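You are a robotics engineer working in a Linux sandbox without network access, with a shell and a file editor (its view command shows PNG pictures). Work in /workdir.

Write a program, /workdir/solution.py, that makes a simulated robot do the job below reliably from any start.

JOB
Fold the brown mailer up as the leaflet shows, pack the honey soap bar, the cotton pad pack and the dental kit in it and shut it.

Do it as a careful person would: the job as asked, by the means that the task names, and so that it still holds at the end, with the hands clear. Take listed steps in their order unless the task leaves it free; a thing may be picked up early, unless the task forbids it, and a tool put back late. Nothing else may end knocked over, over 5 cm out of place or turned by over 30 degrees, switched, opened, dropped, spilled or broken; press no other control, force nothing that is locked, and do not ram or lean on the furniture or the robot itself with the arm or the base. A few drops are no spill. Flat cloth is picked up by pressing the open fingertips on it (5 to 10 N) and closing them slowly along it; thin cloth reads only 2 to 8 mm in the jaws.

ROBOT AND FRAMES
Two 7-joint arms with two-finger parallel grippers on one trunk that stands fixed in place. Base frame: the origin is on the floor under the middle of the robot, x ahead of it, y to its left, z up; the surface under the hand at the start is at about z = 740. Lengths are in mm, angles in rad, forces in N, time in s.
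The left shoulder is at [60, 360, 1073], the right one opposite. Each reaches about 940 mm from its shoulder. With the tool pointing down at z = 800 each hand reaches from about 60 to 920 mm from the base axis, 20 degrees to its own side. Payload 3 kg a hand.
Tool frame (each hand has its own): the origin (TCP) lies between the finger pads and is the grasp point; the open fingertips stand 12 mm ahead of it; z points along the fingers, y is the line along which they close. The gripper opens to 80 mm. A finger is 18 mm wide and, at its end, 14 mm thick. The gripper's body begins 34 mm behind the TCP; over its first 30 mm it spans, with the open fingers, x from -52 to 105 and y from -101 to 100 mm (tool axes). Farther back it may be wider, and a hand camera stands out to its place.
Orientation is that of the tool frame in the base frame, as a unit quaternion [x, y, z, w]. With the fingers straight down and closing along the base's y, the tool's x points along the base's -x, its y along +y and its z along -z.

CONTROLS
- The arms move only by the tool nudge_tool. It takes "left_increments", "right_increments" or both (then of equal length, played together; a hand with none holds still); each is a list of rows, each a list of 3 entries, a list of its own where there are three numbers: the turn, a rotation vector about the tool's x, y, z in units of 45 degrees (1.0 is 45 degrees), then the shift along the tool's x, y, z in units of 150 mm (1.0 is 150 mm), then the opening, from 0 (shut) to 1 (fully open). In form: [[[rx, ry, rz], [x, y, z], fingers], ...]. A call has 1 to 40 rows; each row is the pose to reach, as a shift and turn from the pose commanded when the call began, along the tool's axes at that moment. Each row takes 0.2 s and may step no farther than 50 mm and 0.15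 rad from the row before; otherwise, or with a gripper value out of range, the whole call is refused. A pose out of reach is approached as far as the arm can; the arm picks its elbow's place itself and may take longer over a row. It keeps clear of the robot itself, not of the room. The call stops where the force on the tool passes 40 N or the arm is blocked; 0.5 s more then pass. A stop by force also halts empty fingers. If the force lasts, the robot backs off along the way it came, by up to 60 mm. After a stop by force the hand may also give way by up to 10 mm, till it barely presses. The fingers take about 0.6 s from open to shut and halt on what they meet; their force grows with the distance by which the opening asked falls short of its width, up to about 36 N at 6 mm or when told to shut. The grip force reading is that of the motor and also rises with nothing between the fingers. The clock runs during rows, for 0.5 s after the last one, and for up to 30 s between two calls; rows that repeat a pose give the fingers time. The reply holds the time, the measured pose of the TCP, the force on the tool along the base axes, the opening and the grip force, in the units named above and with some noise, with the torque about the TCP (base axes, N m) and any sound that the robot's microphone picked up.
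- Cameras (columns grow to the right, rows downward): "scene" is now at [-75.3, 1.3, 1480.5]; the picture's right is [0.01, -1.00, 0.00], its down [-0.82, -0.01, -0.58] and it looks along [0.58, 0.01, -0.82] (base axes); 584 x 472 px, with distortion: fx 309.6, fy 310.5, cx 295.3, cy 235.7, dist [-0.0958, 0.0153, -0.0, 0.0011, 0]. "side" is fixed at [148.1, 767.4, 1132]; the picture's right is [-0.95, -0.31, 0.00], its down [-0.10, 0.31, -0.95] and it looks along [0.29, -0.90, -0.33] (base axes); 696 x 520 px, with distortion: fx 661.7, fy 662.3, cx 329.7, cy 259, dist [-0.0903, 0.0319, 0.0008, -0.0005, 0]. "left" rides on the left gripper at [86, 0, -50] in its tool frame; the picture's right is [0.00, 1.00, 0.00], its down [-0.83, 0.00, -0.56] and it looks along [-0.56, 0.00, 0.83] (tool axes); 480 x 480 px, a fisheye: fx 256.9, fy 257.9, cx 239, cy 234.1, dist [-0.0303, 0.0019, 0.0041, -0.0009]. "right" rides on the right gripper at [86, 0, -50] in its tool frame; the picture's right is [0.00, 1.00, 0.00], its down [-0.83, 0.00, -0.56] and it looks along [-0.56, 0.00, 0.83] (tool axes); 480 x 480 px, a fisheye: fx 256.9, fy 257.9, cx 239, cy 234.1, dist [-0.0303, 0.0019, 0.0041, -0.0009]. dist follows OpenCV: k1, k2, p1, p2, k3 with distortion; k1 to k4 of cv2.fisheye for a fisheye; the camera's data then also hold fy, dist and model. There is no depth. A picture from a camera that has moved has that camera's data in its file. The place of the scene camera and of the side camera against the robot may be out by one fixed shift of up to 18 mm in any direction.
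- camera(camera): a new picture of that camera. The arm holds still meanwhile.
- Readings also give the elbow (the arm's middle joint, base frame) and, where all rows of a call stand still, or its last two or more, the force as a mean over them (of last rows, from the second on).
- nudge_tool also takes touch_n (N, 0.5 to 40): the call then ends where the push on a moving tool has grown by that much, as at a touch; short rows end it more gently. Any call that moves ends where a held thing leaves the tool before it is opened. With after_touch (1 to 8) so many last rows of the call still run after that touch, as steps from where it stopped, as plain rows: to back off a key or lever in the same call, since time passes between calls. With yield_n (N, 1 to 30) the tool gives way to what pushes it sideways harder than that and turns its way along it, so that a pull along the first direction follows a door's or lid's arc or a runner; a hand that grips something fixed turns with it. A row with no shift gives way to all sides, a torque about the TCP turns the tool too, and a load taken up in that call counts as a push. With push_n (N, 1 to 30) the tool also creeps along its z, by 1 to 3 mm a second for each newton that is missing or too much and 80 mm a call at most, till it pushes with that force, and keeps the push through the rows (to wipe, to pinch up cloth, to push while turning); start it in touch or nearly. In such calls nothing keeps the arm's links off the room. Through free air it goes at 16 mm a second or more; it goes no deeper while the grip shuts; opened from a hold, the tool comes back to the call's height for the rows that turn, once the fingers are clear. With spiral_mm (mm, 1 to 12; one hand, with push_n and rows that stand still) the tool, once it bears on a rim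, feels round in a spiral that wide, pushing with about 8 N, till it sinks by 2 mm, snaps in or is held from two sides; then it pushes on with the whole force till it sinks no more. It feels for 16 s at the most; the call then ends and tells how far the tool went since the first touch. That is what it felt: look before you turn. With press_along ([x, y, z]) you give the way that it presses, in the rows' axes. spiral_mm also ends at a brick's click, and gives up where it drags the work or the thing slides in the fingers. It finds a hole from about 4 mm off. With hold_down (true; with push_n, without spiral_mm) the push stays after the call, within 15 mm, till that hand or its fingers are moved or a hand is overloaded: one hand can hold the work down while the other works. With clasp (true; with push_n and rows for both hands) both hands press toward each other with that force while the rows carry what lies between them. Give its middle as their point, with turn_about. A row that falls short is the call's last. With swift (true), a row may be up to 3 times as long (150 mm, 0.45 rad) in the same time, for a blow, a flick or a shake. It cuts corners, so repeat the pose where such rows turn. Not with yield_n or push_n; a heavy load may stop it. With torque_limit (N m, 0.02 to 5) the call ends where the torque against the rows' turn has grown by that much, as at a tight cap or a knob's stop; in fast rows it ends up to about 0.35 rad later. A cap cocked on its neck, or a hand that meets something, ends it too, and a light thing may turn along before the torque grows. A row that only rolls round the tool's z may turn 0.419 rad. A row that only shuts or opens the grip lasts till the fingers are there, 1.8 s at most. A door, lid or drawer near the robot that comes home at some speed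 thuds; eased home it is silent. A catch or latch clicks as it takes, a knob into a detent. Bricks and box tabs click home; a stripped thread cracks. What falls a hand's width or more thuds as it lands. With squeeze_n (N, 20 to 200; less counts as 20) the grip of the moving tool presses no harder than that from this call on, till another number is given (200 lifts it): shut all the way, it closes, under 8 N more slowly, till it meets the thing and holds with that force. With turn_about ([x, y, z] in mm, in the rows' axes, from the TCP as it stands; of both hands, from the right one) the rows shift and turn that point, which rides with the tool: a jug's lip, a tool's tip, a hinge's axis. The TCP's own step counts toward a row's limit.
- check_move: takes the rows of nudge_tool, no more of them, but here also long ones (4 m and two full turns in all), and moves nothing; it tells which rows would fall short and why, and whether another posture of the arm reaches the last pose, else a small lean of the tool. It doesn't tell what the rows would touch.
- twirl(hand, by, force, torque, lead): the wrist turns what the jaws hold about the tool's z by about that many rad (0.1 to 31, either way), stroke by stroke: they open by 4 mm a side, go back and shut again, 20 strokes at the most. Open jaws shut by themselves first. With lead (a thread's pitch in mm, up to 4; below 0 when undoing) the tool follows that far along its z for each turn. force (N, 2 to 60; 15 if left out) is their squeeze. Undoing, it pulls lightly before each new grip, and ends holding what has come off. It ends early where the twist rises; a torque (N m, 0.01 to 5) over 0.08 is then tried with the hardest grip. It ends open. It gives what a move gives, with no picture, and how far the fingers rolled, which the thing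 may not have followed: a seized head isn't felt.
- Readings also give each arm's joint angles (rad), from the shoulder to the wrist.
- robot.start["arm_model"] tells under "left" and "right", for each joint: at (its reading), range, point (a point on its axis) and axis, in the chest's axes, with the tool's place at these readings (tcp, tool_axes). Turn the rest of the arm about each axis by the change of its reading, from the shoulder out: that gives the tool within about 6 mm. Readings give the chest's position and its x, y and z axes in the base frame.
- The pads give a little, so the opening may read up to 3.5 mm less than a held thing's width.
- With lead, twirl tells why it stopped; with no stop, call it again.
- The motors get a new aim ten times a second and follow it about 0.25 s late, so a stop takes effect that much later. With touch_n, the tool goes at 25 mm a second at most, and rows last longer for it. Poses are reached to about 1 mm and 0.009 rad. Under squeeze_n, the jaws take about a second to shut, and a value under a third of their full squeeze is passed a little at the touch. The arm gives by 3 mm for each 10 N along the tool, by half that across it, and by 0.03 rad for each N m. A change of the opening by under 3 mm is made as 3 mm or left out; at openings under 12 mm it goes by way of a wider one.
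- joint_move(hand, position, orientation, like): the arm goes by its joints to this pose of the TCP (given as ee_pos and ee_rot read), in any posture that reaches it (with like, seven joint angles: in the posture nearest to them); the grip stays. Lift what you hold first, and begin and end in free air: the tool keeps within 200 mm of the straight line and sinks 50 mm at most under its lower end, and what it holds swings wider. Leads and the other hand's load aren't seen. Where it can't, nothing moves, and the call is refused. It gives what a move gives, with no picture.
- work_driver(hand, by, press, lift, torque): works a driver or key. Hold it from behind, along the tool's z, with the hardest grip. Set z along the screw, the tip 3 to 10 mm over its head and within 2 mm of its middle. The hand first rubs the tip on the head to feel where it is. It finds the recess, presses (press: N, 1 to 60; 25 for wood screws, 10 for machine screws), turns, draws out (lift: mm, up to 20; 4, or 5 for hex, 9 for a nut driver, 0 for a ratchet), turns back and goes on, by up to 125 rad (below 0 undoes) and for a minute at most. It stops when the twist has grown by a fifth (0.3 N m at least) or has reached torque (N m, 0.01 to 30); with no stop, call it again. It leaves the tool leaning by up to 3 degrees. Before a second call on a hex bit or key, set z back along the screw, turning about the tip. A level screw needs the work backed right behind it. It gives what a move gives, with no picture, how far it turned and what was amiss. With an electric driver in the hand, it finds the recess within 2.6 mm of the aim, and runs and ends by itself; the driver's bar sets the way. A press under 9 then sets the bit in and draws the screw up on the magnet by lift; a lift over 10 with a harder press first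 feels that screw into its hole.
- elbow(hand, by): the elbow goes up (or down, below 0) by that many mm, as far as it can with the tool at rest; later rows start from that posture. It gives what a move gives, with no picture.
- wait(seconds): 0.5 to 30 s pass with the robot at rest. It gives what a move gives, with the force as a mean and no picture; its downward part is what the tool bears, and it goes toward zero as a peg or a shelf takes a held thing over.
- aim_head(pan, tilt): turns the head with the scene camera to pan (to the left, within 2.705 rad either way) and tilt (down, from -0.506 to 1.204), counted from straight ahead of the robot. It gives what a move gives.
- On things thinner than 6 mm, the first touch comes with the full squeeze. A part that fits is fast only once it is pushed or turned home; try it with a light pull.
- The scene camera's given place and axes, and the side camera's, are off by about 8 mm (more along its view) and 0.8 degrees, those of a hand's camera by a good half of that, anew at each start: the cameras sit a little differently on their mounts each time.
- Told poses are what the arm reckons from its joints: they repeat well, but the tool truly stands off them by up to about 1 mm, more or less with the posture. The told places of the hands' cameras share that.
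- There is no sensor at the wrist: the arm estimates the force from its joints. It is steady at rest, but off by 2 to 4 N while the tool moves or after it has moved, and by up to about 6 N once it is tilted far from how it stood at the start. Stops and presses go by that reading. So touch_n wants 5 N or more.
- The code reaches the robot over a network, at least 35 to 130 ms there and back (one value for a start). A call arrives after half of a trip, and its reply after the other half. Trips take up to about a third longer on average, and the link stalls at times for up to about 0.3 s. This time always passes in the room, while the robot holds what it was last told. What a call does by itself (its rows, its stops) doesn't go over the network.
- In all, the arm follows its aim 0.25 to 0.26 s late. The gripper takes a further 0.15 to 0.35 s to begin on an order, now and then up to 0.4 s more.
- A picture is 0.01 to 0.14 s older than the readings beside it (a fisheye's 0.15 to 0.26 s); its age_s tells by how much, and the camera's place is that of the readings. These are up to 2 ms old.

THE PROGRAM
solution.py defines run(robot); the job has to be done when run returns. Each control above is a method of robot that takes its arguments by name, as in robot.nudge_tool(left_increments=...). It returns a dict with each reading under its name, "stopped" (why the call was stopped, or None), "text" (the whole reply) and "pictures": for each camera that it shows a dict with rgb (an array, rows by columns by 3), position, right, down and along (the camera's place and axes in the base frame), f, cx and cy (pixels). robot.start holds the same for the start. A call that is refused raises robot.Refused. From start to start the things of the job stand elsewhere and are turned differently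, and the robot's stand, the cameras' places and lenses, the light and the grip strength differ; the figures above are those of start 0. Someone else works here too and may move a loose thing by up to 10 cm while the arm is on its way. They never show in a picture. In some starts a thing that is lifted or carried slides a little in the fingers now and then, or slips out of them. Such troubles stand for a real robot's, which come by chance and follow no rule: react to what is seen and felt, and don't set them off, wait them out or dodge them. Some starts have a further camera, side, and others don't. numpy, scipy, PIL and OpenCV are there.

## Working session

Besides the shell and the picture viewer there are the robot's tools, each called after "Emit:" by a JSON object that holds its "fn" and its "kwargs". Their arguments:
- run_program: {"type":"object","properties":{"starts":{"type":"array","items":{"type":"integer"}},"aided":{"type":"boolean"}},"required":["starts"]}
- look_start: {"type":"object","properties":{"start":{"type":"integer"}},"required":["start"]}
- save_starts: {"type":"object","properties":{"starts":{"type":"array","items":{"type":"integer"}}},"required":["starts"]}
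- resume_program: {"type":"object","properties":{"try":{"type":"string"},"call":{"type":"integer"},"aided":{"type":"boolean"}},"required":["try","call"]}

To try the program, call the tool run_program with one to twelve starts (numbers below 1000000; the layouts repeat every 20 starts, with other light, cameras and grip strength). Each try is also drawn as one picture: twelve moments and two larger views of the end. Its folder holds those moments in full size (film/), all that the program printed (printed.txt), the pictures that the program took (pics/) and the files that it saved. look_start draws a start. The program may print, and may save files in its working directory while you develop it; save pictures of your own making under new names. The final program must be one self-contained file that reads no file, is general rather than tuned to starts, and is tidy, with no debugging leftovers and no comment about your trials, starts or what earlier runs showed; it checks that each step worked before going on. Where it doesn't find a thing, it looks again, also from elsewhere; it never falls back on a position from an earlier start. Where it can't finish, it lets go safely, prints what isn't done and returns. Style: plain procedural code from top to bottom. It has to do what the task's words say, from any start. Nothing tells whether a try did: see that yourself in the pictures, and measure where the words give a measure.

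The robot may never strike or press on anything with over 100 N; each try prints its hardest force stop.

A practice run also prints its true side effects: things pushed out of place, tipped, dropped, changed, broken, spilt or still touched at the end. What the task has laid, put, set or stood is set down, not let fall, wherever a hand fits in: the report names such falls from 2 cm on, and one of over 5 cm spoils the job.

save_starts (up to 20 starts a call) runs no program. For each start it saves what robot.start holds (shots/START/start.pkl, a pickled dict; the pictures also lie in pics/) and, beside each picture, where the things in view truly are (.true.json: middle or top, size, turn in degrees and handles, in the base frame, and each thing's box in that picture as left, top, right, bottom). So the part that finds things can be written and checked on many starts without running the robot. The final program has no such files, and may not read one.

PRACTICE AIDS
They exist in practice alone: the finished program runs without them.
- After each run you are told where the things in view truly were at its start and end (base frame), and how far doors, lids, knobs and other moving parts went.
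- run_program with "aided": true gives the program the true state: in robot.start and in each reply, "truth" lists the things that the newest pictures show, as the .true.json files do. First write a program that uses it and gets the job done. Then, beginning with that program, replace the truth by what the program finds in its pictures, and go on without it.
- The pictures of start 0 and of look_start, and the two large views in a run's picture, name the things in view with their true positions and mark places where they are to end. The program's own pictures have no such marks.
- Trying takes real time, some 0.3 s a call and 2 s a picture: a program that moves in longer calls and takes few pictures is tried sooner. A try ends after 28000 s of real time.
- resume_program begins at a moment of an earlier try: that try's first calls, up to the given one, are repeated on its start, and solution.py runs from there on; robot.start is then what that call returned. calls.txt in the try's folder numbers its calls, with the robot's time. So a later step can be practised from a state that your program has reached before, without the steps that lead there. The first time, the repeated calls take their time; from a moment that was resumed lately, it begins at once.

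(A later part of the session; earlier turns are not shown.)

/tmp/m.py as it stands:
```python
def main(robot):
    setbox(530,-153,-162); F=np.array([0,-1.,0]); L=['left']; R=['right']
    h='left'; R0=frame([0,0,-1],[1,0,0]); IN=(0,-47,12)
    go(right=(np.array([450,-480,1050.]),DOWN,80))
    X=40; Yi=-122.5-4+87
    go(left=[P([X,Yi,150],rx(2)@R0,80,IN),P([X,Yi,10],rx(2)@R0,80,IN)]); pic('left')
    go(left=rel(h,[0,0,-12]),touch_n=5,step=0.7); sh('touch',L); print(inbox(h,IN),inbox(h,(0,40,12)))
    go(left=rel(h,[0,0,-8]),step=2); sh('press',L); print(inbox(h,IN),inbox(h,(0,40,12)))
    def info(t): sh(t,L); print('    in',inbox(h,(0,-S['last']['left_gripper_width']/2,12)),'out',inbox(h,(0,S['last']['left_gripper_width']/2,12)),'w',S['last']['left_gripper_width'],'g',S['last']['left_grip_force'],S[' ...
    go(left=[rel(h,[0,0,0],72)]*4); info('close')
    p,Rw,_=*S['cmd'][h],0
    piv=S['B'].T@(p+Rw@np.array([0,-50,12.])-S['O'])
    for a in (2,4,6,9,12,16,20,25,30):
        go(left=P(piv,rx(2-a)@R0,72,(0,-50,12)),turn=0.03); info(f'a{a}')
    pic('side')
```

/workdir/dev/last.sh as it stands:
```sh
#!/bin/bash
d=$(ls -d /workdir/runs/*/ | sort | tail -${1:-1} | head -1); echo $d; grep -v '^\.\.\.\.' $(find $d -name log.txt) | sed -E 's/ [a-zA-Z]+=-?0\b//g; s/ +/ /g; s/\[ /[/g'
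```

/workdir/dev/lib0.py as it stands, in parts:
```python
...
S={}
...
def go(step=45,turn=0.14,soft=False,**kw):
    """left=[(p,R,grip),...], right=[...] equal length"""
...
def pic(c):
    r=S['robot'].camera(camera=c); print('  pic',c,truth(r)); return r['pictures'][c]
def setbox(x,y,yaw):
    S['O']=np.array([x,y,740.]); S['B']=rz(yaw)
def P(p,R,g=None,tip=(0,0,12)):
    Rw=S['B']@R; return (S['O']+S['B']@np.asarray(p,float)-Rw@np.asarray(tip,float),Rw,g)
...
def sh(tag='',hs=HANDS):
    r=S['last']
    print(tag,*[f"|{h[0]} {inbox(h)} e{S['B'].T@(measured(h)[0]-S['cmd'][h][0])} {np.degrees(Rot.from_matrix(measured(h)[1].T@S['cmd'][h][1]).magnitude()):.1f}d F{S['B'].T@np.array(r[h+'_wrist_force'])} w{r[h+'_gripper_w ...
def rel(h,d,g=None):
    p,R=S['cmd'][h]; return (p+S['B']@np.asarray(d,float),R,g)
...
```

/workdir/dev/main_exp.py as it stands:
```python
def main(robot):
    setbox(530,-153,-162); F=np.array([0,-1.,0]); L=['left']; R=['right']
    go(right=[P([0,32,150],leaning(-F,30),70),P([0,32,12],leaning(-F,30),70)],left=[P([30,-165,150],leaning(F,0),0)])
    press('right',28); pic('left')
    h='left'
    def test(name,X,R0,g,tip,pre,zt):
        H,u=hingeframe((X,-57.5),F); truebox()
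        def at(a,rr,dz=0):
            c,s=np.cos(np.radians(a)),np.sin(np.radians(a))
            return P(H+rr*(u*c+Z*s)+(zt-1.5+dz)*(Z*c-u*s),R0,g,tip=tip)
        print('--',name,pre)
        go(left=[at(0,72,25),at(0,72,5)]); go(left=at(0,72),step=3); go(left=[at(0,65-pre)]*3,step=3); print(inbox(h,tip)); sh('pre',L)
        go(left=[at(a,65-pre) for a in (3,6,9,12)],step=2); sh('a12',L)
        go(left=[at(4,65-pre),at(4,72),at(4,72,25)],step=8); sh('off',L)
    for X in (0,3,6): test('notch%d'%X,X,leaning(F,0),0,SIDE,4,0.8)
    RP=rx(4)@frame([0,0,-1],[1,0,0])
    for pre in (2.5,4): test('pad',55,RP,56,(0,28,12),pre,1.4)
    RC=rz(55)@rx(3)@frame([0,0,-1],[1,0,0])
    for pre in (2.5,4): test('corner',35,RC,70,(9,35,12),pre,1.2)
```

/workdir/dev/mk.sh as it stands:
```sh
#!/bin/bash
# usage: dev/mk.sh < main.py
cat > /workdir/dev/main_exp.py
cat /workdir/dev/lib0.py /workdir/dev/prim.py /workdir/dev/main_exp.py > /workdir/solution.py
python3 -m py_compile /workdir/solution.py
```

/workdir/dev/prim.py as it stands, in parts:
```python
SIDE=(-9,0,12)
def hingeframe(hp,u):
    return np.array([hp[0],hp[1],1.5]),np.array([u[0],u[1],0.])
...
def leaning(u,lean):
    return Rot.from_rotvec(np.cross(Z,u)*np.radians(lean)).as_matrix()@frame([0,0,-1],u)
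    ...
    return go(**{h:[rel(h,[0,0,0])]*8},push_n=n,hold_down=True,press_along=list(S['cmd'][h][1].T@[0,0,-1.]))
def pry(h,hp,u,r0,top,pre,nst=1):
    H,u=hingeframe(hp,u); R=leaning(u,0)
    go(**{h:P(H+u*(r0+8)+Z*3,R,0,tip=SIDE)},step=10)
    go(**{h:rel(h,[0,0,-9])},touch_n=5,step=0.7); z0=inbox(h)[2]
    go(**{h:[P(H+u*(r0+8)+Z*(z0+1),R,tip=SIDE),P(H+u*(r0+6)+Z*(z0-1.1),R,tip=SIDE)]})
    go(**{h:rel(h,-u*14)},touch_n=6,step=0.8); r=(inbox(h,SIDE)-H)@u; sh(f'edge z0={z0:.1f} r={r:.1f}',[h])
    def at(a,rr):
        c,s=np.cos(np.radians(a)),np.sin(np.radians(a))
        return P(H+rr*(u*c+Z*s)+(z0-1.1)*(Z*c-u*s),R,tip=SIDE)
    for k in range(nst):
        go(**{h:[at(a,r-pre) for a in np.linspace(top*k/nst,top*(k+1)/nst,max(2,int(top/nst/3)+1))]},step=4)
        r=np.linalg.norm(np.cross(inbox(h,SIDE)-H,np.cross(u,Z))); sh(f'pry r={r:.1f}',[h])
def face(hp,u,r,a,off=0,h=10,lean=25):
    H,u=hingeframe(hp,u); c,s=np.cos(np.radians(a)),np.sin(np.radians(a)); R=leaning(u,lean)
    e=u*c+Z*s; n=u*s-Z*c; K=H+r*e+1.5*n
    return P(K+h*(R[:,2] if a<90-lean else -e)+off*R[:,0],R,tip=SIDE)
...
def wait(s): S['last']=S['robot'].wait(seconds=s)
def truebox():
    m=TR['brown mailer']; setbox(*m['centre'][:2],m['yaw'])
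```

Emit:
{"fn": "run_program", "kwargs": {"starts": [9], "aided": true}}

```text
start 9: the program ran to its end; ended at 10 s after 6 calls; force stops 1, the hardest at 40 N; side effects: welcome box is still touched; picture: runs/018_start9/film.png
truly, at the start (base frame, mm): brown mailer middle [530.0, -153.0, 741.0], turned -162.0 degrees; honey soap bar middle [510.0, 265.0, 753.0], turned 152.0 degrees; brown mailer inside top [531.0, -157.0, 743.0], turned -162.0 degrees; cotton pad pack middle [459.0, 199.0, 752.0], turned 145.0 degrees; dental kit middle [414.0, 141.0, 752.0], turned 140.0 degrees; brown mailer back wall middle [558.0, -239.0, 741.0], turned to -0.0 degrees (shut 90.0, open 0.0); brown mailer right outer wall middle [405.0, -194.0, 741.0], turned to -0.0 degrees (shut 90.0, open 0.0); brown mailer right back ear middle [443.0, -275.0, 741.0], turned to 0.0 degrees (shut 90.0, open 0.0); brown mailer right wall top middle [371.0, -205.0, 741.0], turned to 0.0 degrees (shut 90.0, open 0.0); brown mailer front wall middle [502.0, -68.0, 741.0], turned to 0.0 degrees (shut 90.0, open 0.0); brown mailer right front ear middle [388.0, -106.0, 741.0], turned to -0.0 degrees (shut 90.0, open 0.0); brown mailer right inner wall middle [338.0, -216.0, 741.0], turned to 0.0 degrees (shut 90.0, open 0.0); brown mailer right lid wing middle [480.0, -357.0, 741.0], turned to 0.0 degrees (shut 90.0, open 0.0); brown mailer lid middle [585.0, -323.0, 741.0], turned to -0.0 degrees (shut 90.0, open 0.0); welcome goods tray middle [464.0, 206.0, 744.0], turned 142.0 degrees; brown mailer left back ear middle [672.0, -200.0, 741.0], turned to 0.0 degrees (shut 90.0, open 0.0)
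truly, at the end (base frame, mm): brown mailer middle [531.0, -154.0, 741.0], turned -162.0 degrees; honey soap bar middle [510.0, 265.0, 753.0], turned 152.0 degrees; brown mailer inside top [532.0, -158.0, 743.0], turned -162.0 degrees; cotton pad pack middle [459.0, 199.0, 752.0], turned 145.0 degrees; dental kit middle [414.0, 141.0, 752.0], turned 140.0 degrees; brown mailer front wall middle [503.0, -69.0, 741.0], turned to -0.0 degrees (shut 90.0, open 0.0); brown mailer back wall middle [559.0, -240.0, 741.0], turned to 0.0 degrees (shut 90.0, open 0.0); brown mailer left front ear middle [618.0, -33.0, 742.0], turned to 0.0 degrees (shut 90.0, open 0.0); brown mailer right front ear middle [389.0, -108.0, 742.0], turned to 0.0 degrees (shut 90.0, open 0.0); brown mailer left back ear middle [673.0, -201.0, 742.0], turned to 0.0 degrees (shut 90.0, open 0.0); brown mailer right back ear middle [444.0, -276.0, 742.0], turned to 0.0 degrees (shut 90.0, open 0.0); brown mailer left outer wall middle [655.0, -114.0, 742.0], turned to 0.0 degrees (shut 90.0, open 0.0); brown mailer right outer wall middle [406.0, -195.0, 742.0], turned to 0.0 degrees (shut 90.0, open 0.0); brown mailer lid middle [586.0, -324.0, 742.0], turned to 0.0 degrees (shut 90.0, open 0.0); brown mailer left wall top middle [689.0, -102.0, 742.0], turned to 0.0 degrees (shut 90.0, open 0.0); brown mailer right wall top middle [372.0, -206.0, 742.0], turned to -0.0 degrees (shut 90.0, open 0.0)
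truly, parts that move: brown mailer back wall turns from 90 (shut) to 0 (open) degrees: -0 at the start, -0 to -0 on the way, 0 at the end; brown mailer right outer wall turns from 90 (shut) to 0 (open) degrees: -0 at the start, -0 to -0 on the way, 0 at the end; brown mailer right back ear turns from 90 (shut) to 0 (open) degrees: 0 at the start, 0 to 0 on the way, 0 at the end; brown mailer right wall top turns from 90 (shut) to 0 (open) degrees: 0 at the start, 0 to 0 on the way, -0 at the end; brown mailer front wall turns from 90 (shut) to 0 (open) degrees: 0 at the start, 0 to 0 on the way, -0 at the end; brown mailer right front ear turns from 90 (shut) to 0 (open) degrees: -0 at the start, -0 to -0 on the way, 0 at the end; brown mailer right inner wall turns from 90 (shut) to 0 (open) degrees: 0 at the start, 0 to 0 on the way, 0 at the end; brown mailer right lid wing turns from 90 (shut) to 0 (open) degrees: 0 at the start, 0 to 0 on the way, 0 at the end
```

```bash
cd /workdir && dev/last.sh
```

```text
/workdir/runs/018_start9/
 pic left M[530, -153, 741] y-162 t0
-- notch0 4
NOTE stopped in row 6 (right hand): the force on the tool passed its limit at 40 N (the readings are from after the stop); the commanded pose is now the measured one
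^^^^^^^^^^^^^^^^^^
 File "solution.py", line 129, in test
 go(left=[at(0,72,25),at(0,72,5)]); go(left=at(0,72),step=3); go(left=[at(0,65-pre)]*3,step=3); print(inbox(h,tip)); sh('pre',L)
 ~~^^^^^^^^^^^^^^^^^^^^^^^^^^^^^^
 File "solution.py", line 57, in go
 if not soft and not ('touch_n' in kw and 'as much as' in r['text']): raise Stop(r['stopped'])
 ^^^^^^^^^^^^^^^^^^^^^^^^
<run_path>.Stop: stopped in row 6 (right hand): the force on the tool passed its limit at 40 N (the readings are from after the stop); the commanded pose is now the measured one

end |l [-0.7 -130.2 1.3] e[0. 0. 0.] 0.0d F[-1.1 -2.5 0.7] w0 |r [-0.1 33.7 7.6] e[-0.4 1.6 0.5] 0.2d F[-0.7 2.7 3.7] w69 M[531, -154, 741] y-162 t0
```

```bash
cd /workdir && cat >> dev/prim.py <<'E'
def force(h): return S['B'].T@np.array(S['last'][h+'_wrist_force'])
def hold(h,n=26,lat=(0,0),reach=14):
    go(**{h:rel(h,[0,0,-reach])},touch_n=5,step=0.7)
    go(**{h:[rel(h,[0,0,-n/3.2])]*3},step=3); sh('hold1',[h])
    e=np.array([lat[0],lat[1],n])-force(h)
    go(**{h:[rel(h,-e/np.array([4,4,2.6]))]*3},step=3); sh('hold2',[h])
E
sed -e "s/press('right',28)/hold('right',26,(0,3))/; s/sh('pre',L)/sh('pre')/" dev/main_exp.py > /tmp/m.py && dev/mk.sh < /tmp/m.py
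```

```text
(no output)
```

Emit:
{"fn": "run_program", "kwargs": {"starts": [9], "aided": true}}

```text
start 9: the program ran to its end; ended at 69 s after 40 calls; force stops 0; side effects: welcome box is still touched; picture: runs/019_start9/film.png
truly, at the start (base frame, mm): brown mailer middle [530.0, -153.0, 741.0], turned -162.0 degrees; honey soap bar middle [510.0, 265.0, 753.0], turned 152.0 degrees; brown mailer inside top [531.0, -157.0, 743.0], turned -162.0 degrees; cotton pad pack middle [459.0, 199.0, 752.0], turned 145.0 degrees; dental kit middle [414.0, 141.0, 752.0], turned 140.0 degrees; brown mailer back wall middle [558.0, -239.0, 741.0], turned to -0.0 degrees (shut 90.0, open 0.0); brown mailer right outer wall middle [405.0, -194.0, 741.0], turned to -0.0 degrees (shut 90.0, open 0.0); brown mailer right back ear middle [443.0, -275.0, 741.0], turned to 0.0 degrees (shut 90.0, open 0.0); brown mailer right wall top middle [371.0, -205.0, 741.0], turned to 0.0 degrees (shut 90.0, open 0.0); brown mailer front wall middle [502.0, -68.0, 741.0], turned to 0.0 degrees (shut 90.0, open 0.0); brown mailer right front ear middle [388.0, -106.0, 741.0], turned to -0.0 degrees (shut 90.0, open 0.0); brown mailer right inner wall middle [338.0, -216.0, 741.0], turned to 0.0 degrees (shut 90.0, open 0.0); brown mailer right lid wing middle [480.0, -357.0, 741.0], turned to 0.0 degrees (shut 90.0, open 0.0); brown mailer lid middle [585.0, -323.0, 741.0], turned to -0.0 degrees (shut 90.0, open 0.0); welcome goods tray middle [464.0, 206.0, 744.0], turned 142.0 degrees; brown mailer left back ear middle [672.0, -200.0, 741.0], turned to 0.0 degrees (shut 90.0, open 0.0)
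truly, at the end (base frame, mm): brown mailer middle [530.0, -153.0, 741.0], turned -162.0 degrees; honey soap bar middle [510.0, 265.0, 753.0], turned 152.0 degrees; brown mailer inside top [531.0, -157.0, 743.0], turned -162.0 degrees; cotton pad pack middle [459.0, 199.0, 752.0], turned 145.0 degrees; dental kit middle [414.0, 141.0, 752.0], turned 140.0 degrees; brown mailer front wall middle [502.0, -68.0, 742.0], turned to -0.0 degrees (shut 90.0, open 0.0); brown mailer back wall middle [558.0, -239.0, 741.0], turned to 0.0 degrees (shut 90.0, open 0.0); brown mailer right front ear middle [388.0, -106.0, 742.0], turned to 0.0 degrees (shut 90.0, open 0.0); brown mailer left back ear middle [672.0, -200.0, 742.0], turned to 0.0 degrees (shut 90.0, open 0.0); brown mailer right back ear middle [443.0, -275.0, 742.0], turned to 0.0 degrees (shut 90.0, open 0.0); brown mailer left front ear middle [617.0, -31.0, 742.0], turned to 0.0 degrees (shut 90.0, open 0.0); brown mailer left outer wall middle [655.0, -113.0, 742.0], turned to 0.0 degrees (shut 90.0, open 0.0); brown mailer right outer wall middle [406.0, -194.0, 742.0], turned to 0.0 degrees (shut 90.0, open 0.0); brown mailer lid middle [586.0, -323.0, 741.0], turned to -0.0 degrees (shut 90.0, open 0.0); brown mailer left wall top middle [689.0, -101.0, 742.0], turned to -0.0 degrees (shut 90.0, open 0.0); brown mailer right wall top middle [372.0, -205.0, 742.0], turned to -0.0 degrees (shut 90.0, open 0.0)
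truly, parts that move: brown mailer back wall turns from 90 (shut) to 0 (open) degrees: -0 at the start, -0 to 0.3 on the way, 0 at the end; brown mailer right outer wall turns from 90 (shut) to 0 (open) degrees: -0 at the start, -0 to -0 on the way, 0 at the end; brown mailer right back ear turns from 90 (shut) to 0 (open) degrees: 0 at the start, 0 to 0 on the way, 0 at the end; brown mailer right wall top turns from 90 (shut) to 0 (open) degrees: 0 at the start, 0 to 0 on the way, -0 at the end; brown mailer front wall turns from 90 (shut) to 0 (open) degrees: 0 at the start, 0 to 10.2 on the way, -0 at the end; brown mailer right front ear turns from 90 (shut) to 0 (open) degrees: -0 at the start, -0 to -0 on the way, 0 at the end; brown mailer right inner wall turns from 90 (shut) to 0 (open) degrees: 0 at the start, 0 to 0 on the way, -0 at the end; brown mailer right lid wing turns from 90 (shut) to 0 (open) degrees: 0 at the start, 0 to 0 on the way, 0 at the end
```

```bash
cd /workdir && dev/last.sh
```

```text
/workdir/runs/019_start9/
NOTE stopped in row 10 (right hand): the force on the tool changed by as much as was asked; the commanded pose now lies on the row's line, as far along as the tool got
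hold1 |r [0.2 32.2 7.3] e[-0.1 0. 7.7] 0.2d F[5.8 -1.7 23.9] w70 M[530, -153, 741] y-162 t0
hold2 |r [0.3 32.1 7.3] e[-1.5 1.1 8.5] 0.1d F[2.1 0.6 25. ] w70 M[530, -153, 741] y-162 t0
 pic left M[530, -153, 741] y-162 t0
-- notch0 4
[0.3 -122. 0.2]
pre |l [0.3 -131. 0.3] e[0.3 -3.4 -0.5] 0.5d F[1.1 -9.4 1.4] w0 |r [0.2 32.2 7.3] e[-1.5 1.2 8.5] 0.1d F[1.7 0.8 24.8] w70 M[530, -153, 741] y-162 t0
a12 |l [0.3 -130. 11.5] e[0.3 -3.5 -2. ] 0.6d F[-0.7 -8.2 -1.1] w0 F=10 M[530, -153, 742] y-162 t0
off |l [-0.2 -137.5 31. ] e[-0.2 -0.8 0.2] 0.2d F[0.8 0.4 -0.2] w0 F=1 M[530, -153, 741] y-162 t0
-- notch3 4
[3.2 -121.8 0.2]
pre |l [3.2 -130.8 0.3] e[0.2 -3.2 -0.5] 0.5d F[-1.3 -9.1 0.6] w0 |r [0.1 32.2 7.3] e[-1.6 1.2 8.5] 0.1d F[1.7 0.8 24.7] w70 M[530, -153, 741] y-162 t0
a12 |l [3.1 -129.3 12.3] e[0.1 -2.9 -1.2] 0.5d F[-0.6 -6.5 -3.8] w0 F=10 M[530, -153, 742] y-162 t0
off |l [3.1 -137.1 30.8] e[0.1 -0.4 0. ] 0.2d F[-1.4 -1.1 -0.3] w0 F=1 M[530, -153, 741] y-162 t0
-- notch6 4
[6.4 -121.9 0.3]
pre |l [6.4 -130.9 0.4] e[0.4 -3.3 -0.4] 0.4d F[0.2 -6.4 1.6] w0 |r [0.1 32.2 7.3] e[-1.6 1.2 8.5] 0.1d F[1.3 0.8 24.6] w70 M[530, -153, 741] y-162 t0
a12 |l [6.1 -129.5 11.7] e[0.1 -3.1 -1.8] 0.5d F[-1.5 -5.7 -1.7] w0 F=10 M[530, -153, 742] y-162 t0
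off |l [5.5 -137.5 31.1] e[-0.5 -0.8 0.3] 0.2d F[-1.8 -0.7 0.7] w0 F=1 M[530, -153, 741] y-162 t0
-- pad 2.5
[54.8 -121.8 1.5]
pre |l [54.8 -93.9 3.2] e[-0.3 -1.7 -0.1] 0.4d F[-0. -3.3 0.8] w57 |r [0. 32.3 7.3] e[-1.7 1.3 8.5] 0.1d F[1.1 0.9 24.6] w70 M[530, -153, 741] y-162 t0
a12 |l [55. -91.4 15.9] e[-0. -0.6 -0.4] 0.2d F[-0.1 -1.6 1. ] w56 M[530, -153, 741] y-162 t0
off |l [55.1 -100.6 32.6] e[0.1 -0.9 -0.7] 0.2d F[-0.3 -1.3 -1.4] w56 M[530, -153, 741] y-162 t0
-- pad 4
[55.2 -121.6 1.2]
pre |l [55.1 -93.6 2.8] e[0. -2.9 -0.5] 0.7d F[-0.9 -7.5 2.3] w57 |r [-0.1 32.3 7.3] e[-1.8 1.3 8.5] 0.1d F[1.1 0.7 24.4] w70 M[530, -153, 741] y-162 t0
a12 |l [55.2 -92.7 13.2] e[0.1 -3.3 -2.8] 0.6d F[-0.4 -7.8 -3.1] w57 F=9 M[530, -153, 742] y-162 t0
off |l [54.7 -100.4 32.5] e[-0.3 -0.7 -0.8] 0.2d F[-0.3 -1.9 -0.3] w56 F=1 M[530, -153, 741] y-162 t0
-- corner 2.5
[34.9 -122. 0.9]
pre |l [1.1 -109.3 2.7] e[-0.1 -1.9 -0.3] 0.4d F[-0.5 -2.7 1.5] w71 |r [-0.1 32.3 7.3] e[-1.8 1.3 8.5] 0.1d F[1. 0.8 24.6] w70 F=1 M[530, -153, 741] y-162 t0
a12 |l [1.3 -106.9 15.8] e[0.1 -0.8 -0.2] 0.3d F[-0.5 -1.3 -0.9] w70 F=1 M[530, -153, 741] y-162 t0
off |l [1.5 -115.3 33.1] e[0.3 -0.3 0.1] 0.3d F[-0.2 -1.3 -1.1] w70 F=1 M[530, -153, 741] y-162 t0
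-- corner 4
[34.7 -121.7 1. ]
pre |l [1. -108.8 2.6] e[-0.3 -2.9 -0.4] 0.6d F[-0.6 -9. 0.8] w71 |r [-0.1 32.3 7.3] e[-1.8 1.3 8.5] 0.1d F[0.9 0.8 24.5] w70 M[530, -153, 741] y-162 t0
a12 |l [1.1 -104.7 16.3] e[-0.1 -0.1 0.6] 0.3d F[-1.5 -2.6 -0.3] w70 M[530, -153, 741] y-162 t0
off |l [1.2 -115.6 32.7] e[0. -0.6 -0.3] 0.4d F[0.6 -1.9 -0.3] w70 M[530, -153, 741] y-162 t0
```

```bash
cd /workdir
python3 - <<'E'
s=open('/workdir/dev/prim.py').read()
a=s.index('def pry('); b=s.index('def face(')
s=s[:a]+'''def pry(h,hp,u,r0,top,pre,nst=1,R=None,tip=SIDE,g=0,zt=0.7):
    H,u=hingeframe(hp,u); R=leaning(u,0) if R is None else R
    def at(a,rr,dz=0):
        c,s=np.cos(np.radians(a)),np.sin(np.radians(a))
        return P(H+rr*(u*c+Z*s)+(zt-1.5+dz)*(Z*c-u*s),R,g,tip=tip)
    go(**{h:at(0,r0+7,5)},step=20); go(**{h:at(0,r0+7)},step=3)
    go(**{h:[at(0,r0-pre)]*3},step=3); sh('pre',[h])
    a1=np.degrees(14/r0)
    go(**{h:[at(a,r0-pre) for a in np.linspace(0,a1,4)[1:]]},step=2); sh('lift',[h])
    for k in range(nst):
        go(**{h:[at(a,r0-pre) for a in np.linspace(a1+(top-a1)*k/nst,a1+(top-a1)*(k+1)/nst,max(2,int(top/nst/3)+1))[1:]]},step=8)
        sh(f'pry',[h])
'''+s[b:]
open('/workdir/dev/prim.py','w').write(s)
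E
dev/mk.sh <<'E'
def main(robot):
    setbox(530,-153,-162); F=np.array([0,-1.,0]); L=['left']; R=['right']
    go(right=[P([0,32,150],leaning(-F,30),70),P([0,32,12],leaning(-F,30),70)],left=[P([0,-145,150],leaning(F,0),0),P([0,-140,15],leaning(F,0),0)])
    hold('right',25,(0,3)); pic('left')
    pry('left',(0,-57.5),F,65,50,4.5)
    go(left=rel('left',[0,-35,0])); sh('rel',L)
    f=lambda *a,**k: face((0,-57.5),F,65,*a,**k)
    go(left=[f(17,10)]+[f(a) for a in range(17,133,5)]); sh('over',L); wait(15)
    go(left=[f(a) for a in range(130,60,-10)]+[f(65,15),P([0,-130,150],leaning(F,25))]); sh('rest',L)
    go(right=[P([0,40,60],leaning(-F,28)),P([0,310,60],leaning(-F,0),0),P([0,310,15],leaning(-F,0),0)]); truebox()
    pic('scene')
    go(left=[P([0,-70,120],leaning(F,25),70),P([0,-15,45],leaning(F,25),70),P([0,-15,12],leaning(F,25),70)]); sh('in',L)
    hold('left',25,(0,-3))
    pry('right',(0,57.5),-F,236,48,4,3)
    go(right=rel('right',[0,90,0]),step=15); sh('rel',R); pic('scene')
E
```

```text
(no output)
```

Emit:
{"fn": "run_program", "kwargs": {"starts": [9], "aided": true}}

```text
start 9: the program ran to its end; ended at 22 s after 12 calls; force stops 1, the hardest at 40 N; side effects: welcome box is still touched; picture: runs/020_start9/film.png
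truly, at the start (base frame, mm): brown mailer middle [530.0, -153.0, 741.0], turned -162.0 degrees; honey soap bar middle [510.0, 265.0, 753.0], turned 152.0 degrees; brown mailer inside top [531.0, -157.0, 743.0], turned -162.0 degrees; cotton pad pack middle [459.0, 199.0, 752.0], turned 145.0 degrees; dental kit middle [414.0, 141.0, 752.0], turned 140.0 degrees; brown mailer back wall middle [558.0, -239.0, 741.0], turned to -0.0 degrees (shut 90.0, open 0.0); brown mailer right outer wall middle [405.0, -194.0, 741.0], turned to -0.0 degrees (shut 90.0, open 0.0); brown mailer right back ear middle [443.0, -275.0, 741.0], turned to 0.0 degrees (shut 90.0, open 0.0); brown mailer right wall top middle [371.0, -205.0, 741.0], turned to 0.0 degrees (shut 90.0, open 0.0); brown mailer front wall middle [502.0, -68.0, 741.0], turned to 0.0 degrees (shut 90.0, open 0.0); brown mailer right front ear middle [388.0, -106.0, 741.0], turned to -0.0 degrees (shut 90.0, open 0.0); brown mailer right inner wall middle [338.0, -216.0, 741.0], turned to 0.0 degrees (shut 90.0, open 0.0); brown mailer right lid wing middle [480.0, -357.0, 741.0], turned to 0.0 degrees (shut 90.0, open 0.0); brown mailer lid middle [585.0, -323.0, 741.0], turned to -0.0 degrees (shut 90.0, open 0.0); welcome goods tray middle [464.0, 206.0, 744.0], turned 142.0 degrees; brown mailer left back ear middle [672.0, -200.0, 741.0], turned to 0.0 degrees (shut 90.0, open 0.0)
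truly, at the end (base frame, mm): brown mailer middle [531.0, -155.0, 741.0], turned -162.0 degrees; honey soap bar middle [510.0, 265.0, 753.0], turned 152.0 degrees; brown mailer inside top [532.0, -159.0, 743.0], turned -162.0 degrees; cotton pad pack middle [459.0, 199.0, 752.0], turned 145.0 degrees; dental kit middle [414.0, 141.0, 752.0], turned 140.0 degrees; brown mailer front wall middle [504.0, -71.0, 751.0], turned to 17.8 degrees (shut 90.0, open 0.0); brown mailer back wall middle [559.0, -241.0, 741.0], turned to -0.0 degrees (shut 90.0, open 0.0); brown mailer left back ear middle [673.0, -202.0, 742.0], turned to 0.0 degrees (shut 90.0, open 0.0); brown mailer left front ear middle [619.0, -35.0, 751.0], turned to 0.0 degrees (shut 90.0, open 0.0); brown mailer right back ear middle [444.0, -276.0, 742.0], turned to 0.0 degrees (shut 90.0, open 0.0); brown mailer right front ear middle [389.0, -109.0, 751.0], turned to 0.0 degrees (shut 90.0, open 0.0); brown mailer left outer wall middle [655.0, -114.0, 742.0], turned to 0.5 degrees (shut 90.0, open 0.0); brown mailer right outer wall middle [406.0, -195.0, 742.0], turned to 0.5 degrees (shut 90.0, open 0.0); brown mailer lid middle [586.0, -325.0, 741.0], turned to -0.0 degrees (shut 90.0, open 0.0); brown mailer left wall top middle [690.0, -103.0, 742.0], turned to -0.0 degrees (shut 90.0, open 0.0); brown mailer right wall top middle [372.0, -206.0, 742.0], turned to -0.0 degrees (shut 90.0, open 0.0)
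truly, parts that move: brown mailer back wall turns from 90 (shut) to 0 (open) degrees: -0 at the start, -0 to -0 on the way, -0 at the end; brown mailer right outer wall turns from 90 (shut) to 0 (open) degrees: -0 at the start, -0 to 0.5 on the way, 0.5 at the end; brown mailer right back ear turns from 90 (shut) to 0 (open) degrees: 0 at the start, 0 to 0 on the way, 0 at the end; brown mailer right wall top turns from 90 (shut) to 0 (open) degrees: 0 at the start, 0 to 0 on the way, -0 at the end; brown mailer front wall turns from 90 (shut) to 0 (open) degrees: 0 at the start, 0 to 46 on the way, 17.8 at the end; brown mailer right front ear turns from 90 (shut) to 0 (open) degrees: -0 at the start, -0 to -0 on the way, 0 at the end; brown mailer right inner wall turns from 90 (shut) to 0 (open) degrees: 0 at the start, 0 to 0 on the way, 0 at the end; brown mailer right lid wing turns from 90 (shut) to 0 (open) degrees: 0 at the start, 0 to 0 on the way, 0 at the end
```

```bash
cd /workdir && dev/last.sh
```

```text
/workdir/runs/020_start9/
NOTE stopped in row 11 (right hand): the force on the tool changed by as much as was asked; the commanded pose now lies on the row's line, as far along as the tool got
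hold1 |r [0.1 31.9 7.3] e[-0.6 -0.3 7.4] 0.3d F[7.1 0.8 22.7] w70 M[530, -153, 741] y-162 t0
hold2 |r [0.2 31.9 7.3] e[-2.3 0.2 8.3] 0.3d F[1.4 1.5 21. ] w70 M[530, -153, 741] y-162 t0
 pic left M[530, -153, 741] y-162 t0
pre |l [-0.8 -130.1 0.8] e[-0.8 -3. 0.1] 0.4d F[0.5 -10.8 4.9] w0 M[530, -154, 741] y-162 t0
lift |l [-0.7 -129.2 11.4] e[-0.7 -3.3 -2.2] 0.5d F[-1. -8.5 -2.5] w0 F=9 M[530, -154, 742] y-162 t0
pry |l [-1.1 -109.6 47.8] e[-1.1 -3.5 0.5] 0.4d F[-0.8 -11.3 5.5] w0 F=46 M[531, -155, 741] y-162 t0
rel |l [-0.4 -141.3 47.4] e[-0.4 -0.3 0.1] 0.0d F[1.1 -0.2 0.9] w0 F=18 M[531, -155, 741] y-162 t0
NOTE stopped in row 6 (left hand): the force on the tool passed its limit at 40 N (the readings are from after the stop); the commanded pose is now the measured one
raceback (most recent call last):
 File "solution.py", line 87, in run
 try: main(robot)
 ~~~~^^^^^^^
 File "solution.py", line 131, in main
 go(left=[f(17,10)]+[f(a) for a in range(17,133,5)]); sh('over',L); wait(15)
 ~~^^^^^^^^^^^^^^^^^^^^^^^^^^^^^^^^^^^^^^^^^^^^^^^^^
 File "solution.py", line 57, in go
 if not soft and not ('touch_n' in kw and 'as much as' in r['text']): raise Stop(r['stopped'])
 ^^^^^^^^^^^^^^^^^^^^^^^^
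<run_path>.Stop: stopped in row 6 (left hand): the force on the tool passed its limit at 40 N (the readings are from after the stop); the commanded pose is now the measured one

end |l [-0.2 -133.7 3.8] e[0. 0. 0.] 0.0d F[1.8 -3.6 -0.1] w10 |r [0.1 34.1 7.5] e[-2.5 2.3 8.5] 0.3d F[-2.5 1.4 1. ] w70 F=18 M[531, -155, 741] y-162 t0
```

```bash
cd /workdir && dev/mk.sh <<'E'
def main(robot):
    setbox(530,-153,-162); F=np.array([0,-1.,0]); L=['left']; R=['right']
    go(right=[P([0,32,150],leaning(-F,30),70),P([0,32,12],leaning(-F,30),70)],left=[P([0,-145,150],leaning(F,0),0),P([0,-140,15],leaning(F,0),0)])
    hold('right',25,(0,3)); pic('left')
    pry('left',(0,-57.5),F,65,52,4.5)
    f=lambda *a,**k: face((0,-57.5),F,65,*a,**k)
    go(left=[f(48,0,2,0),f(46,0,10,5)],step=5); sh('tr',L)
    go(left=[f(a,lean=min(25,a-42)) for a in range(52,133,5)]); sh('over',L); wait(15)
    go(left=[f(a) for a in range(130,60,-10)]+[f(65,15),P([0,-130,150],leaning(F,25))]); sh('rest',L)
    go(right=[P([0,40,60],leaning(-F,28)),P([0,310,60],leaning(-F,0),0),P([0,310,15],leaning(-F,0),0)]); truebox()
    pic('scene')
    go(left=[P([0,-70,120],leaning(F,25),70),P([0,-15,45],leaning(F,25),70),P([0,-15,12],leaning(F,25),70)]); sh('in',L)
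    hold('left',25,(0,-3))
    pry('right',(0,57.5),-F,236,48,4,3)
    go(right=rel('right',[0,90,0]),step=15); sh('rel',R); pic('scene')
E
```

```text
(no output)
```

Emit:
{"fn": "run_program", "kwargs": {"starts": [9], "aided": true}}

```text
start 9: the program ran to its end; ended at 13 s after 8 calls; force stops 1, the hardest at 40 N; side effects: welcome box is still touched; picture: runs/021_start9/film.png
truly, at the start (base frame, mm): brown mailer middle [530.0, -153.0, 741.0], turned -162.0 degrees; honey soap bar middle [510.0, 265.0, 753.0], turned 152.0 degrees; brown mailer inside top [531.0, -157.0, 743.0], turned -162.0 degrees; cotton pad pack middle [459.0, 199.0, 752.0], turned 145.0 degrees; dental kit middle [414.0, 141.0, 752.0], turned 140.0 degrees; brown mailer back wall middle [558.0, -239.0, 741.0], turned to -0.0 degrees (shut 90.0, open 0.0); brown mailer right outer wall middle [405.0, -194.0, 741.0], turned to -0.0 degrees (shut 90.0, open 0.0); brown mailer right back ear middle [443.0, -275.0, 741.0], turned to 0.0 degrees (shut 90.0, open 0.0); brown mailer right wall top middle [371.0, -205.0, 741.0], turned to 0.0 degrees (shut 90.0, open 0.0); brown mailer front wall middle [502.0, -68.0, 741.0], turned to 0.0 degrees (shut 90.0, open 0.0); brown mailer right front ear middle [388.0, -106.0, 741.0], turned to -0.0 degrees (shut 90.0, open 0.0); brown mailer right inner wall middle [338.0, -216.0, 741.0], turned to 0.0 degrees (shut 90.0, open 0.0); brown mailer right lid wing middle [480.0, -357.0, 741.0], turned to 0.0 degrees (shut 90.0, open 0.0); brown mailer lid middle [585.0, -323.0, 741.0], turned to -0.0 degrees (shut 90.0, open 0.0); welcome goods tray middle [464.0, 206.0, 744.0], turned 142.0 degrees; brown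 mailer left back ear middle [672.0, -200.0, 741.0], turned to 0.0 degrees (shut 90.0, open 0.0)
truly, at the end (base frame, mm): brown mailer middle [530.0, -154.0, 741.0], turned -162.0 degrees; honey soap bar middle [510.0, 265.0, 753.0], turned 152.0 degrees; brown mailer inside top [532.0, -158.0, 743.0], turned -162.0 degrees; cotton pad pack middle [459.0, 199.0, 752.0], turned 145.0 degrees; dental kit middle [414.0, 141.0, 752.0], turned 140.0 degrees; brown mailer front wall middle [503.0, -69.0, 741.0], turned to -0.0 degrees (shut 90.0, open 0.0); brown mailer back wall middle [558.0, -240.0, 741.0], turned to -0.0 degrees (shut 90.0, open 0.0); brown mailer right front ear middle [389.0, -107.0, 742.0], turned to 0.0 degrees (shut 90.0, open 0.0); brown mailer left front ear middle [618.0, -33.0, 742.0], turned to 0.0 degrees (shut 90.0, open 0.0); brown mailer left back ear middle [672.0, -202.0, 742.0], turned to 0.0 degrees (shut 90.0, open 0.0); brown mailer right back ear middle [443.0, -276.0, 742.0], turned to 0.0 degrees (shut 90.0, open 0.0); brown mailer left outer wall middle [655.0, -114.0, 742.0], turned to 0.0 degrees (shut 90.0, open 0.0); brown mailer right outer wall middle [406.0, -194.0, 742.0], turned to 0.0 degrees (shut 90.0, open 0.0); brown mailer lid middle [585.0, -324.0, 741.0], turned to 0.0 degrees (shut 90.0, open 0.0); brown mailer left wall top middle [689.0, -103.0, 742.0], turned to -0.0 degrees (shut 90.0, open 0.0); brown mailer right wall top middle [372.0, -205.0, 742.0], turned to -0.0 degrees (shut 90.0, open 0.0)
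truly, parts that move: brown mailer back wall turns from 90 (shut) to 0 (open) degrees: -0 at the start, -0 to -0 on the way, -0 at the end; brown mailer right outer wall turns from 90 (shut) to 0 (open) degrees: -0 at the start, -0 to -0 on the way, 0 at the end; brown mailer right back ear turns from 90 (shut) to 0 (open) degrees: 0 at the start, 0 to 0 on the way, 0 at the end; brown mailer right wall top turns from 90 (shut) to 0 (open) degrees: 0 at the start, 0 to 0 on the way, -0 at the end; brown mailer front wall turns from 90 (shut) to 0 (open) degrees: 0 at the start, 0 to 0 on the way, -0 at the end; brown mailer right front ear turns from 90 (shut) to 0 (open) degrees: -0 at the start, -0 to -0 on the way, 0 at the end; brown mailer right inner wall turns from 90 (shut) to 0 (open) degrees: 0 at the start, 0 to 0 on the way, 0 at the end; brown mailer right lid wing turns from 90 (shut) to 0 (open) degrees: 0 at the start, 0 to 0 on the way, 0 at the end
```

```bash
cd /workdir && dev/last.sh
```

```text
/workdir/runs/021_start9/
NOTE stopped in row 10 (right hand): the force on the tool changed by as much as was asked; the commanded pose now lies on the row's line, as far along as the tool got
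hold1 |r [0.5 32.1 7.3] e[-0.1 -0.1 7.4] 0.2d F[6.6 0.3 22.5] w70 M[530, -153, 741] y-162 t0
hold2 |r [0.5 32.1 7.3] e[-1.8 0.6 8.4] 0.2d F[2.8 2.6 23.6] w70 M[530, -153, 741] y-162 t0
 pic left M[530, -153, 741] y-162 t0
NOTE stopped in row 6 (right hand): the force on the tool passed its limit at 40 N (the readings are from after the stop); the commanded pose is now the measured one

 try: main(robot)
 ~~~~^^^^^^^
 File "solution.py", line 128, in main
 pry('left',(0,-57.5),F,65,52,4.5)
 ~~~^^^^^^^^^^^^^^^^^^^^^^^^^^^^^^
 File "solution.py", line 104, in pry
 go(**{h:[at(0,r0-pre)]*3},step=3); sh('pre',[h])
 ~~^^^^^^^^^^^^^^^^^^^^^^^^^^^^^^^
 File "solution.py", line 57, in go
 if not soft and not ('touch_n' in kw and 'as much as' in r['text']): raise Stop(r['stopped'])
 ^^^^^^^^^^^^^^^^^^^^^^^^
<run_path>.Stop: stopped in row 6 (right hand): the force on the tool passed its limit at 40 N (the readings are from after the stop); the commanded pose is now the measured one

end |l [0.4 -129.9 0.9] e[0. 0. 0.] 0.0d F[-1.9 -1.8 -0.3] w0 |r [-0.6 33.8 7.4] e[-2.8 2.2 8.5] 0.2d F[-2.1 0.6 3. ] w70 M[530, -154, 741] y-162 t0
```

```bash
cd /workdir && dev/mk.sh <<'E'
def main(robot):
    setbox(530,-153,-162); F=np.array([0,-1.,0]); L=['left']; R=['right']
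    go(right=[P([0,32,150],leaning(-F,30),70),P([0,32,12],leaning(-F,30),70)],left=[P([0,-145,150],leaning(F,0),0),P([0,-140,15],leaning(F,0),0)])
    pic('left'); R0=leaning(F,0)
    for n in (25,20,15):
        truebox(); go(right=P([0,32,12],leaning(-F,30),70),left=P([0,-129,5],R0,0,SIDE))
        hold('right',n,(0,3)); go(left=P([0,-127,0.9],R0,0,SIDE),step=3)
        for pre in (2,3,4,5,6,7):
            r=go(left=[P([0,-122.5+pre,0.9],R0,0,SIDE)]*3,step=3,soft=True); sh(f'n{n} pre{pre}')
            if r['stopped']: break
        go(left=P([0,-129,5],R0,0,SIDE))
E
```

```text
(no output)
```

Emit:
{"fn": "run_program", "kwargs": {"starts": [9], "aided": true}}

```text
start 9: the program ran to its end; ended at 49 s after 38 calls; force stops 0; side effects: welcome box is still touched; picture: runs/022_start9/film.png
truly, at the start (base frame, mm): brown mailer middle [530.0, -153.0, 741.0], turned -162.0 degrees; honey soap bar middle [510.0, 265.0, 753.0], turned 152.0 degrees; brown mailer inside top [531.0, -157.0, 743.0], turned -162.0 degrees; cotton pad pack middle [459.0, 199.0, 752.0], turned 145.0 degrees; dental kit middle [414.0, 141.0, 752.0], turned 140.0 degrees; brown mailer back wall middle [558.0, -239.0, 741.0], turned to -0.0 degrees (shut 90.0, open 0.0); brown mailer right outer wall middle [405.0, -194.0, 741.0], turned to -0.0 degrees (shut 90.0, open 0.0); brown mailer right back ear middle [443.0, -275.0, 741.0], turned to 0.0 degrees (shut 90.0, open 0.0); brown mailer right wall top middle [371.0, -205.0, 741.0], turned to 0.0 degrees (shut 90.0, open 0.0); brown mailer front wall middle [502.0, -68.0, 741.0], turned to 0.0 degrees (shut 90.0, open 0.0); brown mailer right front ear middle [388.0, -106.0, 741.0], turned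 to -0.0 degrees (shut 90.0, open 0.0); brown mailer right inner wall middle [338.0, -216.0, 741.0], turned to 0.0 degrees (shut 90.0, open 0.0); brown mailer right lid wing middle [480.0, -357.0, 741.0], turned to 0.0 degrees (shut 90.0, open 0.0); brown mailer lid middle [585.0, -323.0, 741.0], turned to -0.0 degrees (shut 90.0, open 0.0); welcome goods tray middle [464.0, 206.0, 744.0], turned 142.0 degrees; brown mailer left back ear middle [672.0, -200.0, 741.0], turned to 0.0 degrees (shut 90.0, open 0.0)
truly, at the end (base frame, mm): brown mailer middle [533.0, -159.0, 741.0], turned -162.0 degrees; honey soap bar middle [510.0, 265.0, 753.0], turned 152.0 degrees; brown mailer inside top [534.0, -163.0, 743.0], turned -162.0 degrees; cotton pad pack middle [459.0, 199.0, 752.0], turned 145.0 degrees; dental kit middle [414.0, 141.0, 752.0], turned 140.0 degrees; brown mailer front wall middle [506.0, -74.0, 742.0], turned to 1.1 degrees (shut 90.0, open 0.0); brown mailer back wall middle [560.0, -245.0, 742.0], turned to 0.0 degrees (shut 90.0, open 0.0); brown mailer right front ear middle [391.0, -111.0, 742.0], turned to 0.0 degrees (shut 90.0, open 0.0); brown mailer left back ear middle [675.0, -207.0, 742.0], turned to 0.0 degrees (shut 90.0, open 0.0); brown mailer right back ear middle [445.0, -280.0, 742.0], turned to 0.0 degrees (shut 90.0, open 0.0); brown mailer left front ear middle [621.0, -38.0, 742.0], turned to 0.0 degrees (shut 90.0, open 0.0); brown mailer left outer wall middle [658.0, -119.0, 742.0], turned to 0.0 degrees (shut 90.0, open 0.0); brown mailer right outer wall middle [408.0, -199.0, 742.0], turned to 0.0 degrees (shut 90.0, open 0.0); brown mailer lid middle [587.0, -329.0, 742.0], turned to -0.0 degrees (shut 90.0, open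 0.0); brown mailer left wall top middle [692.0, -108.0, 742.0], turned to 0.0 degrees (shut 90.0, open 0.0); brown mailer right wall top middle [374.0, -210.0, 742.0], turned to -0.0 degrees (shut 90.0, open 0.0)
truly, parts that move: brown mailer back wall turns from 90 (shut) to 0 (open) degrees: -0 at the start, -0 to -0 on the way, 0 at the end; brown mailer right outer wall turns from 90 (shut) to 0 (open) degrees: -0 at the start, -0 to -0 on the way, 0 at the end; brown mailer right back ear turns from 90 (shut) to 0 (open) degrees: 0 at the start, 0 to 0 on the way, 0 at the end; brown mailer right wall top turns from 90 (shut) to 0 (open) degrees: 0 at the start, 0 to 0 on the way, -0 at the end; brown mailer front wall turns from 90 (shut) to 0 (open) degrees: 0 at the start, 0 to 1.3 on the way, 1.1 at the end; brown mailer right front ear turns from 90 (shut) to 0 (open) degrees: -0 at the start, -0 to -0 on the way, 0 at the end; brown mailer right inner wall turns from 90 (shut) to 0 (open) degrees: 0 at the start, 0 to 0 on the way, 0 at the end; brown mailer right lid wing turns from 90 (shut) to 0 (open) degrees: 0 at the start, 0 to 0 on the way, 0 at the end
```

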